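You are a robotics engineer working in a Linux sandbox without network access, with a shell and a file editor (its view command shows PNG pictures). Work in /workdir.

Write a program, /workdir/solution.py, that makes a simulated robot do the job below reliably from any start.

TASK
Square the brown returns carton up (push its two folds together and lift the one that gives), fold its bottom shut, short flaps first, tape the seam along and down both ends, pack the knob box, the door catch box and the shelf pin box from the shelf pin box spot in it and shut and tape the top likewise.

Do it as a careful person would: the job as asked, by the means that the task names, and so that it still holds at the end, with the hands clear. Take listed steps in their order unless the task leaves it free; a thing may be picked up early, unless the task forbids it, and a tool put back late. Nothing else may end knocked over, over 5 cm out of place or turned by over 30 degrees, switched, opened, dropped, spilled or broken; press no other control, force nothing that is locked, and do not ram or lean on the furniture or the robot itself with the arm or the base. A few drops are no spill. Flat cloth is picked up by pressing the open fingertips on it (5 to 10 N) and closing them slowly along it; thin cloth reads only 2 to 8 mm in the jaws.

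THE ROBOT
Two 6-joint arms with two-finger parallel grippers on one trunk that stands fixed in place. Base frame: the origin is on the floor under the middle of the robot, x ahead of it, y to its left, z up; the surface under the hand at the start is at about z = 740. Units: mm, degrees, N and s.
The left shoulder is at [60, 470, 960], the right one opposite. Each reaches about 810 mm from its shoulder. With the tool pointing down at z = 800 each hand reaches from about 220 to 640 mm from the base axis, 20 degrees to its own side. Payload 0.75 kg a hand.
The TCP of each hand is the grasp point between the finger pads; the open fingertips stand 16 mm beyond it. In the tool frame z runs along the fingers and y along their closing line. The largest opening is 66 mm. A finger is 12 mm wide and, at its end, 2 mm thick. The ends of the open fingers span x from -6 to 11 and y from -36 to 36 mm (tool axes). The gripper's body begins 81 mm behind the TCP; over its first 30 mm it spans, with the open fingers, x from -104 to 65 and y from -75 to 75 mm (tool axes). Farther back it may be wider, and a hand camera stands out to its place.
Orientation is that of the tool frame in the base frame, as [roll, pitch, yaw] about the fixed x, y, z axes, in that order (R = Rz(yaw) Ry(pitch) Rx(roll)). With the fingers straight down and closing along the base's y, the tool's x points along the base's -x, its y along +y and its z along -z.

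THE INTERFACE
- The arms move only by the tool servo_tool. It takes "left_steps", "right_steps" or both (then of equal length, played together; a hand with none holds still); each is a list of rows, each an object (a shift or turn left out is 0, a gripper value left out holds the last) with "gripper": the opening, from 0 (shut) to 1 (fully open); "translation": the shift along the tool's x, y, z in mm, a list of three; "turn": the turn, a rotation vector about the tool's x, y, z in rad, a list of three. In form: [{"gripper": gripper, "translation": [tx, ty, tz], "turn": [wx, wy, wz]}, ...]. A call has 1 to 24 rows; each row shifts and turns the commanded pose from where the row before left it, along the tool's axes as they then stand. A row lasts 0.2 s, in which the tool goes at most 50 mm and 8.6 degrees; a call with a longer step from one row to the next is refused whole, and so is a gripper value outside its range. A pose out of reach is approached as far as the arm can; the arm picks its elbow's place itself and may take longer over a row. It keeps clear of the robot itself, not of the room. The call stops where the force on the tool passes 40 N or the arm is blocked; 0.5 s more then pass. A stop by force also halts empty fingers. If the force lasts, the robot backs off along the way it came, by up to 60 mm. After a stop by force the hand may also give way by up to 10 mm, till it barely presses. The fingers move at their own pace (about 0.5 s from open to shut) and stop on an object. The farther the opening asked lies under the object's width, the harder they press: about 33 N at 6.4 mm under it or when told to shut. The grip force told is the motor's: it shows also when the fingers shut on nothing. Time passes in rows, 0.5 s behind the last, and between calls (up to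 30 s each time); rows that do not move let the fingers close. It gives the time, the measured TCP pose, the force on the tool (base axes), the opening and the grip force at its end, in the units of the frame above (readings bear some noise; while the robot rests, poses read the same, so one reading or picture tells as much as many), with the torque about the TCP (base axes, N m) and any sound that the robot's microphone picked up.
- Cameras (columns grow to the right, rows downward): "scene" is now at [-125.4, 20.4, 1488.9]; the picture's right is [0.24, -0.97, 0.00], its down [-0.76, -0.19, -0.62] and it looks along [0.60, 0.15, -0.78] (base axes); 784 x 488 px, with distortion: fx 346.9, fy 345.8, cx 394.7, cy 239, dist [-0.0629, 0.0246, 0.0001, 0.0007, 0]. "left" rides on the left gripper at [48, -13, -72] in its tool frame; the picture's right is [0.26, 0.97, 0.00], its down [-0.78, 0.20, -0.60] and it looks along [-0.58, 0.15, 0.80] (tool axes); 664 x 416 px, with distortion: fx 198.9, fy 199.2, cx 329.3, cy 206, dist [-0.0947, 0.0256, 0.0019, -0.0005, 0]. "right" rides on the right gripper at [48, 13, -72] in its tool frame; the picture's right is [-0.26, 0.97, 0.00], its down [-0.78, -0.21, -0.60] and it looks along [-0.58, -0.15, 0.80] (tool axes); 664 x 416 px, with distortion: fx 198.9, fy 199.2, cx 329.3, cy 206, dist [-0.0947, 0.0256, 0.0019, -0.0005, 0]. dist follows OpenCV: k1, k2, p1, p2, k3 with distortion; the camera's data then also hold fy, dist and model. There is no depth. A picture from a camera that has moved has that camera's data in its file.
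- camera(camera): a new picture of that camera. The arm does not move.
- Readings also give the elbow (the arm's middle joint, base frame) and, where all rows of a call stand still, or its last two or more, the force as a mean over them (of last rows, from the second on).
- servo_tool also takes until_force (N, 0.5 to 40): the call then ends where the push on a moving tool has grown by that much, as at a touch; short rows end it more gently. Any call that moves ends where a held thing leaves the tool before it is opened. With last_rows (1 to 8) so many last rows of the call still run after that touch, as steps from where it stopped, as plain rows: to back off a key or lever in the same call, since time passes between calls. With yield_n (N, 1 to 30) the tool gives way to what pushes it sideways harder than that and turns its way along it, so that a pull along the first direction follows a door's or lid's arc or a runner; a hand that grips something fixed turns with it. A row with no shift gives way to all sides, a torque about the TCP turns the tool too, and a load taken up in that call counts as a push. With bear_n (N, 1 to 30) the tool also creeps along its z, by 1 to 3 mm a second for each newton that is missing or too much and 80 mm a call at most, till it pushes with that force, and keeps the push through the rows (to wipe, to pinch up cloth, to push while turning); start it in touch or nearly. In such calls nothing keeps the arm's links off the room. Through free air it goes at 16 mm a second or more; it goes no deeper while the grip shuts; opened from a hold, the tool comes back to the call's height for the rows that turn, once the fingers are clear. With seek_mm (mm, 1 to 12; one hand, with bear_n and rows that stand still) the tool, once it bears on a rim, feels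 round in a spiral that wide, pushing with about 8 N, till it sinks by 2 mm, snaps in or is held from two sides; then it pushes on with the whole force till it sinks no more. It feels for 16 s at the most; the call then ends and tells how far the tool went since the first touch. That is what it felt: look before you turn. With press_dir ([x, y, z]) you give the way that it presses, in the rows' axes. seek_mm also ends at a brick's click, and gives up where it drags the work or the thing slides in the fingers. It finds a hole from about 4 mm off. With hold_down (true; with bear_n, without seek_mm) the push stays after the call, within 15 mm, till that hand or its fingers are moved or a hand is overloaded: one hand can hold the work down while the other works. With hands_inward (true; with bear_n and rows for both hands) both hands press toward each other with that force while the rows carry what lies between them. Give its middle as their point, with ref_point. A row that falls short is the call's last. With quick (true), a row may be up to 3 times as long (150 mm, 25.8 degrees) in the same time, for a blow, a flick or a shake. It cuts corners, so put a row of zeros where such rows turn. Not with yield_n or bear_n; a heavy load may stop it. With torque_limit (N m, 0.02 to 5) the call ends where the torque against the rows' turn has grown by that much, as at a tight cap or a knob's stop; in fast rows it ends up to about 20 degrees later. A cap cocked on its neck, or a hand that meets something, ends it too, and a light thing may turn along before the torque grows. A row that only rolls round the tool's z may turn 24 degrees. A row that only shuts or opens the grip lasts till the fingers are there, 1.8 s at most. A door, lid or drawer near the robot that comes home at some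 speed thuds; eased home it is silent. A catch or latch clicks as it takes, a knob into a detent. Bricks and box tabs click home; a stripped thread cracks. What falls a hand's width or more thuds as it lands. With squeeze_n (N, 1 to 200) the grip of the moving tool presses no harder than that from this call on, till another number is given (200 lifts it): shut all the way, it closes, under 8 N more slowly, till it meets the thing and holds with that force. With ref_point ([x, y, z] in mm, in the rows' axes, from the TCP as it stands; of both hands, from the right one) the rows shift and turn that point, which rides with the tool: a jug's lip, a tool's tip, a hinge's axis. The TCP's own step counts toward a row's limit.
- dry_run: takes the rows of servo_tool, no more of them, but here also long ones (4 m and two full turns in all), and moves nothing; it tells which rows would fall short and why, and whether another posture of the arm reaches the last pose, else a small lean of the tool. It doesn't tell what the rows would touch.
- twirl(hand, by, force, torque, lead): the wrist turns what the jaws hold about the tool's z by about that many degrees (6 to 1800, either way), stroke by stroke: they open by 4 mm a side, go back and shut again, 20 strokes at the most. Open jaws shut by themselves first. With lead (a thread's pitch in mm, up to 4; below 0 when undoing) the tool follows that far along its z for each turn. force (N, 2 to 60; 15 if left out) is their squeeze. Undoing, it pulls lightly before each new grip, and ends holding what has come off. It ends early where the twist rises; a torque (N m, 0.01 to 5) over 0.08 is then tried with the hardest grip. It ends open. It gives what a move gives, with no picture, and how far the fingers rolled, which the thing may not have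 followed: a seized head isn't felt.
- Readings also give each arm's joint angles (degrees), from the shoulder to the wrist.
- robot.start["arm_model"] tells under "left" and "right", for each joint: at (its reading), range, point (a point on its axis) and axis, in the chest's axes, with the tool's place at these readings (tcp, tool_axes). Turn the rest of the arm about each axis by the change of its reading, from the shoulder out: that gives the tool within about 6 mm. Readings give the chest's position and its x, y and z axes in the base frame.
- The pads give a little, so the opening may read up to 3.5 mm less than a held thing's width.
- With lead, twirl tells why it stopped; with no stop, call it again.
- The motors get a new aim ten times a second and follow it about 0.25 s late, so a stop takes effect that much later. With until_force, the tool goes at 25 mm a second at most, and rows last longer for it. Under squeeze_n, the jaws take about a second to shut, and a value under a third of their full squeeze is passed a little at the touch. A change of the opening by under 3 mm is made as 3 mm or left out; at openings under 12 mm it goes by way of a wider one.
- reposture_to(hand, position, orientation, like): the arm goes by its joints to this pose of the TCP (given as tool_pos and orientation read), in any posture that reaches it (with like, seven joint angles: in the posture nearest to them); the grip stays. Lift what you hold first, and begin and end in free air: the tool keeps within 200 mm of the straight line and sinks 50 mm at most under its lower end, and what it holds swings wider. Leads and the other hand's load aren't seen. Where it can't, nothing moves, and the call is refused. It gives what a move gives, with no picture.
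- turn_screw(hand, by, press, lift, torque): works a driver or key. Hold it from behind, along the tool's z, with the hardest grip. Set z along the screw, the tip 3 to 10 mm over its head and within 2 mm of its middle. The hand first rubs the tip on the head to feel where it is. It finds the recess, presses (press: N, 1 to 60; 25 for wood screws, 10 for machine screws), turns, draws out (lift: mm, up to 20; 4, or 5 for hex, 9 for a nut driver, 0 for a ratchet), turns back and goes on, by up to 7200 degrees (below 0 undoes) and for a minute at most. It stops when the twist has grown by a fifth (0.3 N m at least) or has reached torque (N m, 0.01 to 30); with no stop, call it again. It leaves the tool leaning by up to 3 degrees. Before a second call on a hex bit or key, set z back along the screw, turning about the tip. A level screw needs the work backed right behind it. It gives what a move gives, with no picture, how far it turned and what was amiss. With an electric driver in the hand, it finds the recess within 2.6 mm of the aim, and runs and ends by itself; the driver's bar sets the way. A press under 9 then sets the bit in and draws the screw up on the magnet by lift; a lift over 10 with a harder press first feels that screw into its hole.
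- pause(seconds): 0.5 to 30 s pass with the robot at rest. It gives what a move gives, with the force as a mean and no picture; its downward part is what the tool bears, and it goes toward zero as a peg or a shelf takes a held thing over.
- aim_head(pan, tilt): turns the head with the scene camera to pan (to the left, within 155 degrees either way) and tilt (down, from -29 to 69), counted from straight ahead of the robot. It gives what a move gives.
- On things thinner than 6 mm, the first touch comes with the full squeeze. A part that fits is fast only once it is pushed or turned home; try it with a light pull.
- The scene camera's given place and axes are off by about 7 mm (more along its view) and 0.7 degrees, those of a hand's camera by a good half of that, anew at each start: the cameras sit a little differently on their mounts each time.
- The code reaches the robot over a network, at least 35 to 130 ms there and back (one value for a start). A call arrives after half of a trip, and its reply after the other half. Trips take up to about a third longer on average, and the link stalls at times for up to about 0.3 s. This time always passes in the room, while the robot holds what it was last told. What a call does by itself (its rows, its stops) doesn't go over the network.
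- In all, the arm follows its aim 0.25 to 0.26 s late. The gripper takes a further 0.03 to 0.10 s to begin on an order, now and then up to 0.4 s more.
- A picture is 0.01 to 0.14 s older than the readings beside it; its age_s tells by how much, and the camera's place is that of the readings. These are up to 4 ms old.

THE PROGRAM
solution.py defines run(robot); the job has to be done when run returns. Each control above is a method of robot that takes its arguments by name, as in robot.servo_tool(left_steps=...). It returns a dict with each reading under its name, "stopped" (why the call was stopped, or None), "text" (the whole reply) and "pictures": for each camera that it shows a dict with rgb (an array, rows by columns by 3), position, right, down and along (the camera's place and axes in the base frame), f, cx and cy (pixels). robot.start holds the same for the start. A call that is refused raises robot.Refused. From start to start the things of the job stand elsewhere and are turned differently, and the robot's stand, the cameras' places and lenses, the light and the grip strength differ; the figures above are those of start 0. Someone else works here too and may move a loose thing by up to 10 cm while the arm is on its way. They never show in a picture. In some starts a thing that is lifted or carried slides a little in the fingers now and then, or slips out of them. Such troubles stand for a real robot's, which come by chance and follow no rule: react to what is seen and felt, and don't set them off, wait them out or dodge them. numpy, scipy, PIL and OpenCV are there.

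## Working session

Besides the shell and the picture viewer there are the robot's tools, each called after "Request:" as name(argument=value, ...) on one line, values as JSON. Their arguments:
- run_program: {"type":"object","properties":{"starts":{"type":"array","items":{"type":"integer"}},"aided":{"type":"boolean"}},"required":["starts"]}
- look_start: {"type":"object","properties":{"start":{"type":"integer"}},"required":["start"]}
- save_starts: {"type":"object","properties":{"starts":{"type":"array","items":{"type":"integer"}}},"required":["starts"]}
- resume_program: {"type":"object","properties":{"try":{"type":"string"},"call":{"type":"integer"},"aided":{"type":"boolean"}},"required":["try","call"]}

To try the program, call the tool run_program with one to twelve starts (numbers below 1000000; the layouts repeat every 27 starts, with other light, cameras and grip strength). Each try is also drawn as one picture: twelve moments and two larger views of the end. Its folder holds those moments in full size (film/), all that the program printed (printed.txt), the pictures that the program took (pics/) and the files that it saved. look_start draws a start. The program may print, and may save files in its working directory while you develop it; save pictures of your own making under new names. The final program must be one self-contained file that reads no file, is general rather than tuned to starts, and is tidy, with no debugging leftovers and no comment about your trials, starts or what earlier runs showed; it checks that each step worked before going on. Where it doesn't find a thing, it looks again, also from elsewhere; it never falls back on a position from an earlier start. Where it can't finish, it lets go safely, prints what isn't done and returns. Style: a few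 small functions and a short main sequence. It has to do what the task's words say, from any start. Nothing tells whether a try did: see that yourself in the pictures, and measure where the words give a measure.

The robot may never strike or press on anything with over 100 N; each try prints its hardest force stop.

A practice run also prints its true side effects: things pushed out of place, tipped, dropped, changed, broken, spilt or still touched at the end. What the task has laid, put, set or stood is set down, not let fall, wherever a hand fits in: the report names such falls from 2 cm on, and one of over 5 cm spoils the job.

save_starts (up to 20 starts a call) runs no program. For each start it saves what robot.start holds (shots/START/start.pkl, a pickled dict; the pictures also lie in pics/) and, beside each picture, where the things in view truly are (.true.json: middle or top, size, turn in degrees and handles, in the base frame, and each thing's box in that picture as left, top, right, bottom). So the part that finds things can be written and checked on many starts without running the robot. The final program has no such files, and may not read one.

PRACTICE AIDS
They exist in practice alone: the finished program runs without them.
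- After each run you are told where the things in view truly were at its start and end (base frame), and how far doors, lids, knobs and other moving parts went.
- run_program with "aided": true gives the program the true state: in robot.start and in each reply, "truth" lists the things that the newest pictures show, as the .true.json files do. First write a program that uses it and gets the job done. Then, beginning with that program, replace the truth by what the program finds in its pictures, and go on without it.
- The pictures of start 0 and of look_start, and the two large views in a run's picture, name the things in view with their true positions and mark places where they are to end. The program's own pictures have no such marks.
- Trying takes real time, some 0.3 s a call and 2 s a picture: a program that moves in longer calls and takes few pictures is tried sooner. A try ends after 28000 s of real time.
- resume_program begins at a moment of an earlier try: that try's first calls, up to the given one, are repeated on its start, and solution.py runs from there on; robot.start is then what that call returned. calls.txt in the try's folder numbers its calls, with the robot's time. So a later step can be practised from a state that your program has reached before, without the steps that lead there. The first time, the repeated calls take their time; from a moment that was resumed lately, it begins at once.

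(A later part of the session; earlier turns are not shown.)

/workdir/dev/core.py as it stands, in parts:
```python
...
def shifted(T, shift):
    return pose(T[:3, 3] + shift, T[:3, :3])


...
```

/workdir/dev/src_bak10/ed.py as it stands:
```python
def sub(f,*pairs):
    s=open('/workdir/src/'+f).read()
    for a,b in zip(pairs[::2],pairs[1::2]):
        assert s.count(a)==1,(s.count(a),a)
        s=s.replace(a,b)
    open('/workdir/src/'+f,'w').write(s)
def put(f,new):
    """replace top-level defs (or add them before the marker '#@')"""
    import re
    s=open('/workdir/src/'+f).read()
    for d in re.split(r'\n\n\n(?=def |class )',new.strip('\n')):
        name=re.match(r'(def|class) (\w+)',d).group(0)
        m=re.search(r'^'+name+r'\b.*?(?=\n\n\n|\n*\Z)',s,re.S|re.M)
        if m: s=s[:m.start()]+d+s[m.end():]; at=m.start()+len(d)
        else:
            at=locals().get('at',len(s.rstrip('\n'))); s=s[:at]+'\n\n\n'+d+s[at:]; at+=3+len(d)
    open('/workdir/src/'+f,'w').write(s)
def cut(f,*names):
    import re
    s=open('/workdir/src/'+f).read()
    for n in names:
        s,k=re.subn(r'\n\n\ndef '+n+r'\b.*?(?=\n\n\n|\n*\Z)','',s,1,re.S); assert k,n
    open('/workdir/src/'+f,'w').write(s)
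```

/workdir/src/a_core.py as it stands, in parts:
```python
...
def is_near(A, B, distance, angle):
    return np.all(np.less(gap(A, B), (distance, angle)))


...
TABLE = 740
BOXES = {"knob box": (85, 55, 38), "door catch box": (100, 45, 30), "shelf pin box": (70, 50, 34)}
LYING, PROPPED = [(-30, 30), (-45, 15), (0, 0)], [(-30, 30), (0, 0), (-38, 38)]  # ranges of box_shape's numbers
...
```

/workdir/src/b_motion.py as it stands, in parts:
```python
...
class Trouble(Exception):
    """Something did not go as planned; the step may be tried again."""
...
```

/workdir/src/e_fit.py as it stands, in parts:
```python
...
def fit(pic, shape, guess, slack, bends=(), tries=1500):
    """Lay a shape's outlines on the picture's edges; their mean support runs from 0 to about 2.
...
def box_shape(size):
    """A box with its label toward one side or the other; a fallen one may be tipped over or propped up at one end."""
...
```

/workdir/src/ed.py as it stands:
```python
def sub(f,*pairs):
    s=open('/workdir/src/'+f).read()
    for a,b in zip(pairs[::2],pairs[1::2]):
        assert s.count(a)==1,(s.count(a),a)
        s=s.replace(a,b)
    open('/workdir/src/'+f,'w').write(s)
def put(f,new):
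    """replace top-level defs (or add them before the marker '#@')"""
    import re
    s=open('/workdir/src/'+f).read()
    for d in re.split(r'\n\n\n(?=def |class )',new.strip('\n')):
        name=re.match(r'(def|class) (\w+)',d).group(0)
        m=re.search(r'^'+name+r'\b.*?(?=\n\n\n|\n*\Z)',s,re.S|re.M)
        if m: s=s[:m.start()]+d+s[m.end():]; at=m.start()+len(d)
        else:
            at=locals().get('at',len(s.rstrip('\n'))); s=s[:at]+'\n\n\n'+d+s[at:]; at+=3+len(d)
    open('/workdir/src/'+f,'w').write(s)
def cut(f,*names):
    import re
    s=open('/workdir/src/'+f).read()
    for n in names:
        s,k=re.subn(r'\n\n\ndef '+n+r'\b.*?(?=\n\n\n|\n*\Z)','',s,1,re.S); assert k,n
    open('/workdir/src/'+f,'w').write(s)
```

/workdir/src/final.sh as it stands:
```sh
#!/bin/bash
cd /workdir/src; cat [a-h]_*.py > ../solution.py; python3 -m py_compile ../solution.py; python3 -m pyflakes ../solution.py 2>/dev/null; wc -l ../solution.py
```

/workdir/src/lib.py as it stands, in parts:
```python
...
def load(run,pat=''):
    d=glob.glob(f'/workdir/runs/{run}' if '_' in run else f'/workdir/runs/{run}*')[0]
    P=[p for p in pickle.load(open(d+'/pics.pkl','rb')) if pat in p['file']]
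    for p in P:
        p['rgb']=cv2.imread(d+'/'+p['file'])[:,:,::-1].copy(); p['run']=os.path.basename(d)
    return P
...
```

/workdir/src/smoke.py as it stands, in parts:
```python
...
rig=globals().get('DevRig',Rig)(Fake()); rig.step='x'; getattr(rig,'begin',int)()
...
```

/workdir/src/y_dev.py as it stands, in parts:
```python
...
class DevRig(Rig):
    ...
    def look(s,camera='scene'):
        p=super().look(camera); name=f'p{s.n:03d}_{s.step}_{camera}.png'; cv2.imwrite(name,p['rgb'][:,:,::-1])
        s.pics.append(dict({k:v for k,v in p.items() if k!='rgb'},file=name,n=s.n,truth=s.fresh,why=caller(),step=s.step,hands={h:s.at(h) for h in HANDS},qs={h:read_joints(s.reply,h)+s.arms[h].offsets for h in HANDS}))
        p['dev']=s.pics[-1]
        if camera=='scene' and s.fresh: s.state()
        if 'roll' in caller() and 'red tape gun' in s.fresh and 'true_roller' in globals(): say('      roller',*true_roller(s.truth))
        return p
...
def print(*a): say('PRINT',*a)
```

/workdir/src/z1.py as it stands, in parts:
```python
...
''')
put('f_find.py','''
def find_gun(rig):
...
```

View /workdir/pics/m.png

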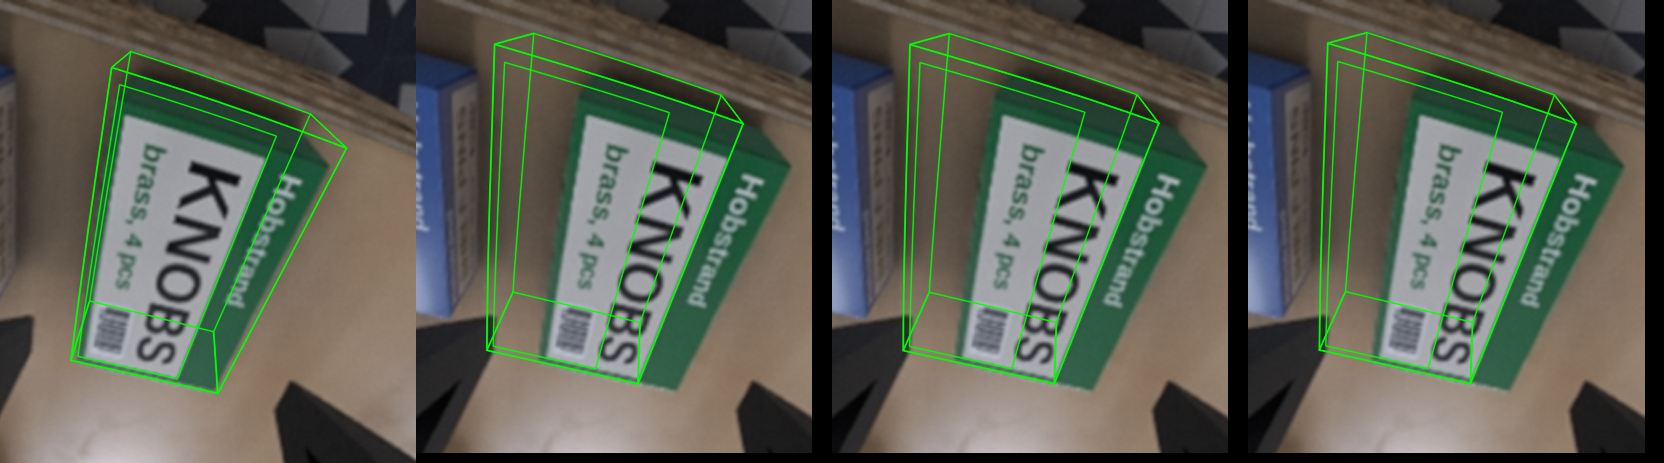

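```bash
cd /workdir/src; cat > /tmp/cb2.py <<'EOF'
from lib import *
from multiprocessing import Pool
jobs=[]
for d in sorted(glob.glob('/workdir/runs/0[67]*_start*')):
    if not os.path.exists(d+'/pics.pkl'): continue
    try: P=pickle.load(open(d+'/pics.pkl','rb'))
    except Exception as e: continue
    for p in P:
        if 'confirm_box' in p.get('why','') and p.get('fits'):
            p['dir']=d; jobs.append(p)
def work(p):
    p['rgb']=cv2.imread(p['dir']+'/'+p['file'])[:,:,::-1].copy()
    guess,slack,bends,tries,old=p['fits'][0]; bends=bends if len(bends)==3 else LYING
    T={k:v for k,v in p['truth'].items() if k in BOXES}
    if not T: return None
    name=min(T,key=lambda k:np.linalg.norm(np.array(T[k].get('centre',T[k].get('top')))[:2]-guess[:2,3]))
    tr=np.array(T[name].get('centre',T[name].get('top')))[:2]
    sh=box_shape(BOXES[name])
    near=fit(p,sh,guess,(12,22,14,0,0,8),bends,4000); far=fit(p,sh,guess,(65,22,14,0,0,10),bends,4000)
    return os.path.basename(p['dir']),p['n'],name,tr,guess,old,near[1:],far[1:]
with Pool(2) as pool: R=[r for r in pool.map(work,jobs,4) if r]
pickle.dump(R,open('/tmp/cb2.pkl','wb'))
EOF
(MALLOC_TRIM_THRESHOLD_=1000000000 MALLOC_MMAP_THRESHOLD_=1000000000 ./py /tmp/cb2.py > /tmp/cb2.out 2>&1 &); for i in $(seq 57); do sleep 10; pgrep -f cb2.py >/dev/null || break; done; cat /tmp/cb2.out; ls -la /tmp/cb2.pkl
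```

```text
-rw-r--r-- 1 agent agent 258761 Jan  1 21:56 /tmp/cb2.pkl
```

```bash
cd /workdir/src; cat > v.py <<'EOF'
from lib import *
from collections import defaultdict
R=pickle.load(open('/tmp/cb2.pkl','rb')); by=defaultdict(list)
for r in R: by[r[0]].append(r)
allq=[]
for run,rs in by.items():
    E=np.array([r[3]-r[6][0][:2,3] for r in rs]); m=np.median(E,0)
    dz=[round(r[6][0][2,3]-r[4][2,3]) for r in rs]
    print(run,'med',m.round(),'dz',dz,'q %.2f..%.2f'%(min(r[6][3] for r in rs),max(r[6][3] for r in rs)))
    for r,e in zip(rs,E):
        near,far=r[6],r[7]; moved=near[3]<.78 or far[3]>1.22*near[3] and not is_near(far[0],near[0],10,6)
        g=(r[3]-r[4][:2,3]-m)@r[4][:2,:2]
        if moved or np.abs(e-m).max()>5 or near[3]<1.15: print('      ',r[1],r[2],'guess off',g.round(),'fit off',((e-m)@r[4][:2,:2]).round(),'oldq %.2f near %.2f far %.2f'%(r[5][3],near[3],far[3]),'MOVED' if moved else '')
        else: allq.append((r[5][3],near[3]))
print(np.percentile(allq,(0,2,10,50),axis=0))
EOF
./py v.py
```

```text
061_start27 med [4. 2.] dz [0, 1, 0, 1, 0, 0, 0] q 1.42..1.93
061_start31 med [ 1. -2.] dz [1, 1, 1, 0, 0, 1, 0] q 1.60..2.01
061_start32 med [-2.  0.] dz [-12, -2, -3, -2, -2, -2, -2, -2] q 0.74..1.90
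       37 knob box guess off [-21.  52.] fit off [-9. 49.] oldq 0.39 near 0.74 far 0.89 MOVED
061_start33 med [7. 2.] dz [-4, -9, -6, -3, -5, -5] q 1.56..1.64
061_start49 med [-8.  9.] dz [-3, -3, -2, -2, -2, -2, -2, -2] q 1.45..2.06
061_start51 med [10. -5.] dz [-2, -1, 0, -2, -3, -1, -3] q 1.53..1.70
063_start28 med [-6.  2.] dz [-2, -2, -2, -1, -1, -1, -1] q 1.49..1.93
063_start29 med [-3.  9.] dz [-4, -6, -7, -7, -8, -7, -10, -7] q 0.56..1.76
       37 knob box guess off [-24. -51.] fit off [-12. -39.] oldq 0.42 near 0.56 far 1.31 MOVED
063_start30 med [10. -4.] dz [-6, -6, -6, -6, -6, -5, -6] q 1.69..2.06
063_start34 med [0. 2.] dz [-3, -4, -4, -4, -3, -10, -4] q 1.47..1.95
063_start35 med [-3.  2.] dz [-3, 0, -1, -1, 0, 0, -1] q 1.63..1.79
063_start36 med [-0. -1.] dz [-4, -3, -4, -3, -4, -2, -4] q 1.53..1.78
063_start37 med [2. 1.] dz [-3, -14, -3, -7, -1, -2, -3, -2, -2] q 0.39..1.74
       52 door catch box guess off [67. 38.] fit off [65. 16.] oldq 0.21 near 0.39 far 1.07 MOVED
063_start51 med [10. -4.] dz [-2, -5, -1, -1, 0, -3, -2, -2, -3, -3] q 0.32..1.72
       300 shelf pin box guess off [-0. 83.] fit off [12. 84.] oldq 0.31 near 0.32 far 1.09 MOVED
066_start35 med [-4.  1.] dz [-2, 1] q 1.62..1.76
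066_start36 med [-1. -1.] dz [-3, -3, -4, -3, -4, -2, -4] q 1.55..1.77
066_start38 med [3. 2.] dz [-2, -6, 0, 0, 0, 0, 0, 1] q 1.65..1.96
066_start39 med [-1.  1.] dz [-1, 0, 0, 0, 0, 1, 0, 0] q 1.70..2.00
066_start40 med [ 3. -5.] dz [-4, -3, -3, -2, -3, -3, -2, -3, -3] q 1.68..1.87
066_start41 med [-3.  2.] dz [-3, -3, -4, -5, -5, -6, -3, -5] q 1.52..1.81
066_start42 med [-3.  2.] dz [-1, -1, -1, -1, -1, -1, -1, -1] q 1.44..1.91
066_start43 med [ 2. -2.] dz [-5, -3, -6, -6, -5, -6, -6, -6] q 1.42..1.82
067_start22 med [-7.  9.] dz [-3, -3, 0, -3, -2, -3] q 1.43..1.94
       81 shelf pin box guess off [-2. -2.] fit off [-7. -1.] oldq 1.95 near 1.94 far 1.94 
067_start23 med [-18.  -4.] dz [-2, -2, 14, 14] q 0.69..1.81
       36 knob box guess off [ 5. 13.] fit off [ 4. 11.] oldq 1.53 near 1.81 far 1.82 
       52 door catch box guess off [-1. 12.] fit off [-2. 13.] oldq 1.03 near 1.22 far 1.33 
       94 knob box guess off [ -0. -10.] fit off [-12.  -3.] oldq 0.69 near 0.69 far 1.00 MOVED
       124 knob box guess off [ -0. -10.] fit off [-12.  -2.] oldq 0.70 near 0.72 far 0.86 MOVED
067_start4 med [ 2. -2.] dz [-13, 1, 2, 2, 2] q 0.99..1.90
       36 door catch box guess off [-47.  26.] fit off [-36.   6.] oldq 0.47 near 0.99 far 1.43 MOVED
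069_start47 med [ 3. -4.] dz [-1, -2, -1, -1, -1, -1, -1] q 1.64..1.92
069_start48 med [-2.  1.] dz [-3, -3, -4, -3, -4, -4, -4] q 1.56..2.02
069_start55 med [-7.  2.] dz [-2, -3, -2, -2, -1, -1, -2] q 1.41..1.96
070_start40 med [ 3. -5.] dz [-3, -3, -3, -3, -2, -2, -3] q 1.71..1.87
070_start41 med [-3.  2.] dz [-3, -4, -5, -5, -5, -4, -4, -4, -6] q 0.38..1.80
       493 shelf pin box guess off [ 7. 81.] fit off [ 2. 59.] oldq 0.20 near 0.38 far 0.59 MOVED
075_start56 med [-4.  8.] dz [-6, -6, -13, -9] q 1.44..1.72
077_start56 med [-3. 10.] dz [-8, -14, -14, -9, -9] q 0.78..1.73
       52 door catch box guess off [54. 40.] fit off [42. 39.] oldq 0.45 near 0.78 far 1.07 MOVED
077_start57 med [12. -5.] dz [-6, -6, -7, -7, -8, -7, -7, -7, -7] q 1.66..1.97
       66 shelf pin box guess off [-0. -1.] fit off [-4. -5.] oldq 1.50 near 1.97 far 1.97 
077_start58 med [ 1. -2.] dz [0, -6, 1, 1] q 1.57..2.02
077_start60 med [8. 2.] dz [-5, -10, -6] q 1.59..1.62
077_start62 med [-5.  0.] dz [-2, 0, 0, 0] q 1.68..1.91
077_start64 med [3. 1.] dz [-2, -3, -3, -2] q 1.50..1.93
[[0.78 1.41]
 [0.87 1.43]
 [1.1  1.53]
 [1.44 1.72]]
```

```bash
cd /workdir/src; cat > /tmp/fix.py <<'EOF'
from ed import *
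put('f_find.py','''
def confirm(pic, what, shape, place, bends=(), slacks=((12, 10, 0, 0, 0, 8), (105, 105, 0, 0, 0, 30)), least=0.5):
    """Tell where exactly a thing is, just before it is touched, unless someone has moved it."""
    near, far = (fit(pic, shape, place, slack, bends, 4000) for slack in slacks)
    if near.support < least or far.support > 1.22 * near.support and not is_near(far.place, near.place, 10, 6):
        raise Trouble(f"the {what} has been moved")
    return near.place


def confirm_box(rig, name, place):
    """From afar, a label's edge can pass for a long side; from this near, an error in the camera's height shows."""
    slacks = (12, 22, 17, 0, 0, 8), (65, 22, 17, 0, 0, 10)
    seen = confirm(rig.look("left"), name, box_shape(BOXES[name]), place, rig.ways[name], slacks, 1)
    return shifted(seen, (TABLE - seen[2, 3]) * Z)
''')
EOF
./py /tmp/fix.py; sed -n 97,130p f_find.py; ./final.sh; ./smoke.py 2>&1 | tail -4; awk 'length>120' [a-h]_*.py; cat > v.py <<'EOF'
from lib import *
class R: pass
for run,n,name in (('063_start29',337,'knob box'),('077_start57',92,'shelf pin box'),('077_start56',52,'door catch box'),('077_start56',72,'door catch box')):
    p=[q for q in load(run) if q['n']==n][0]; r=R(); r.look=lambda c:p; r.ways={name:LYING}
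    try: print(run,confirm_box(r,name,p['fits'][0][0])[:3,3],p['truth'][name]['centre'])
    except Trouble as e: print(run,e)
EOF
./py v.py; rm -rf ../dev/src_bak10; cp -r /workdir/src ../dev/src_bak10
```

```text
def confirm(pic, what, shape, place, bends=(), slacks=((12, 10, 0, 0, 0, 8), (105, 105, 0, 0, 0, 30)), least=0.5):
    """Tell where exactly a thing is, just before it is touched, unless someone has moved it."""
    near, far = (fit(pic, shape, place, slack, bends, 4000) for slack in slacks)
    if near.support < least or far.support > 1.22 * near.support and not is_near(far.place, near.place, 10, 6):
        raise Trouble(f"the {what} has been moved")
    return near.place


def has_box_colour(pic, name, place):
    """Whether a box at this place, held against the white of its label, has the colour of the one named."""
    corners = project(pic, apply(place, np.hstack(box_shape(BOXES[name])(0, 0, 0))[0]))
    inside = cv2.fillConvexPoly(np.zeros(pic["rgb"].shape[:2]), cv2.convexHull(corners.round().astype(np.int32)), 1)
    colours = pic["rgb"][cv2.erode(inside, np.ones((5, 5))) > 0] + 1.0
    if len(colours) < 50:
        return False
    white = colours[colours.min(1) >= np.percentile(colours.min(1), 85)].mean(0)
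    return np.argmax(colours.mean(0) / white) == round(HUES[name][0] / 120)


def confirm_carton(rig):
    shape, place, bends = rig.carton[:3]
    return confirm(rig.look(), "carton", shape, place, list(zip(bends, bends)))


def confirm_box(rig, name, place):
    """From afar, a label's edge can pass for a long side; from this near, an error in the camera's height shows."""
    slacks = (12, 22, 17, 0, 0, 8), (65, 22, 17, 0, 0, 10)
    seen = confirm(rig.look("left"), name, box_shape(BOXES[name]), place, rig.ways[name], slacks, 1)
    return shifted(seen, (TABLE - seen[2, 3]) * Z)


def confirm_gun(rig, place):
1471 ../solution.py
square_up trouble the carton does not stay where it is put
smoke ok
063_start29 [547.03 354.83 740.  ] [544.0, 362.0, 759.0]
077_start57 [543.76 351.85 740.  ] [556.0, 347.0, 757.0]
077_start56 the door catch box has been moved
077_start56 [383.06 215.32 740.  ] [381.0, 225.0, 755.0]
```

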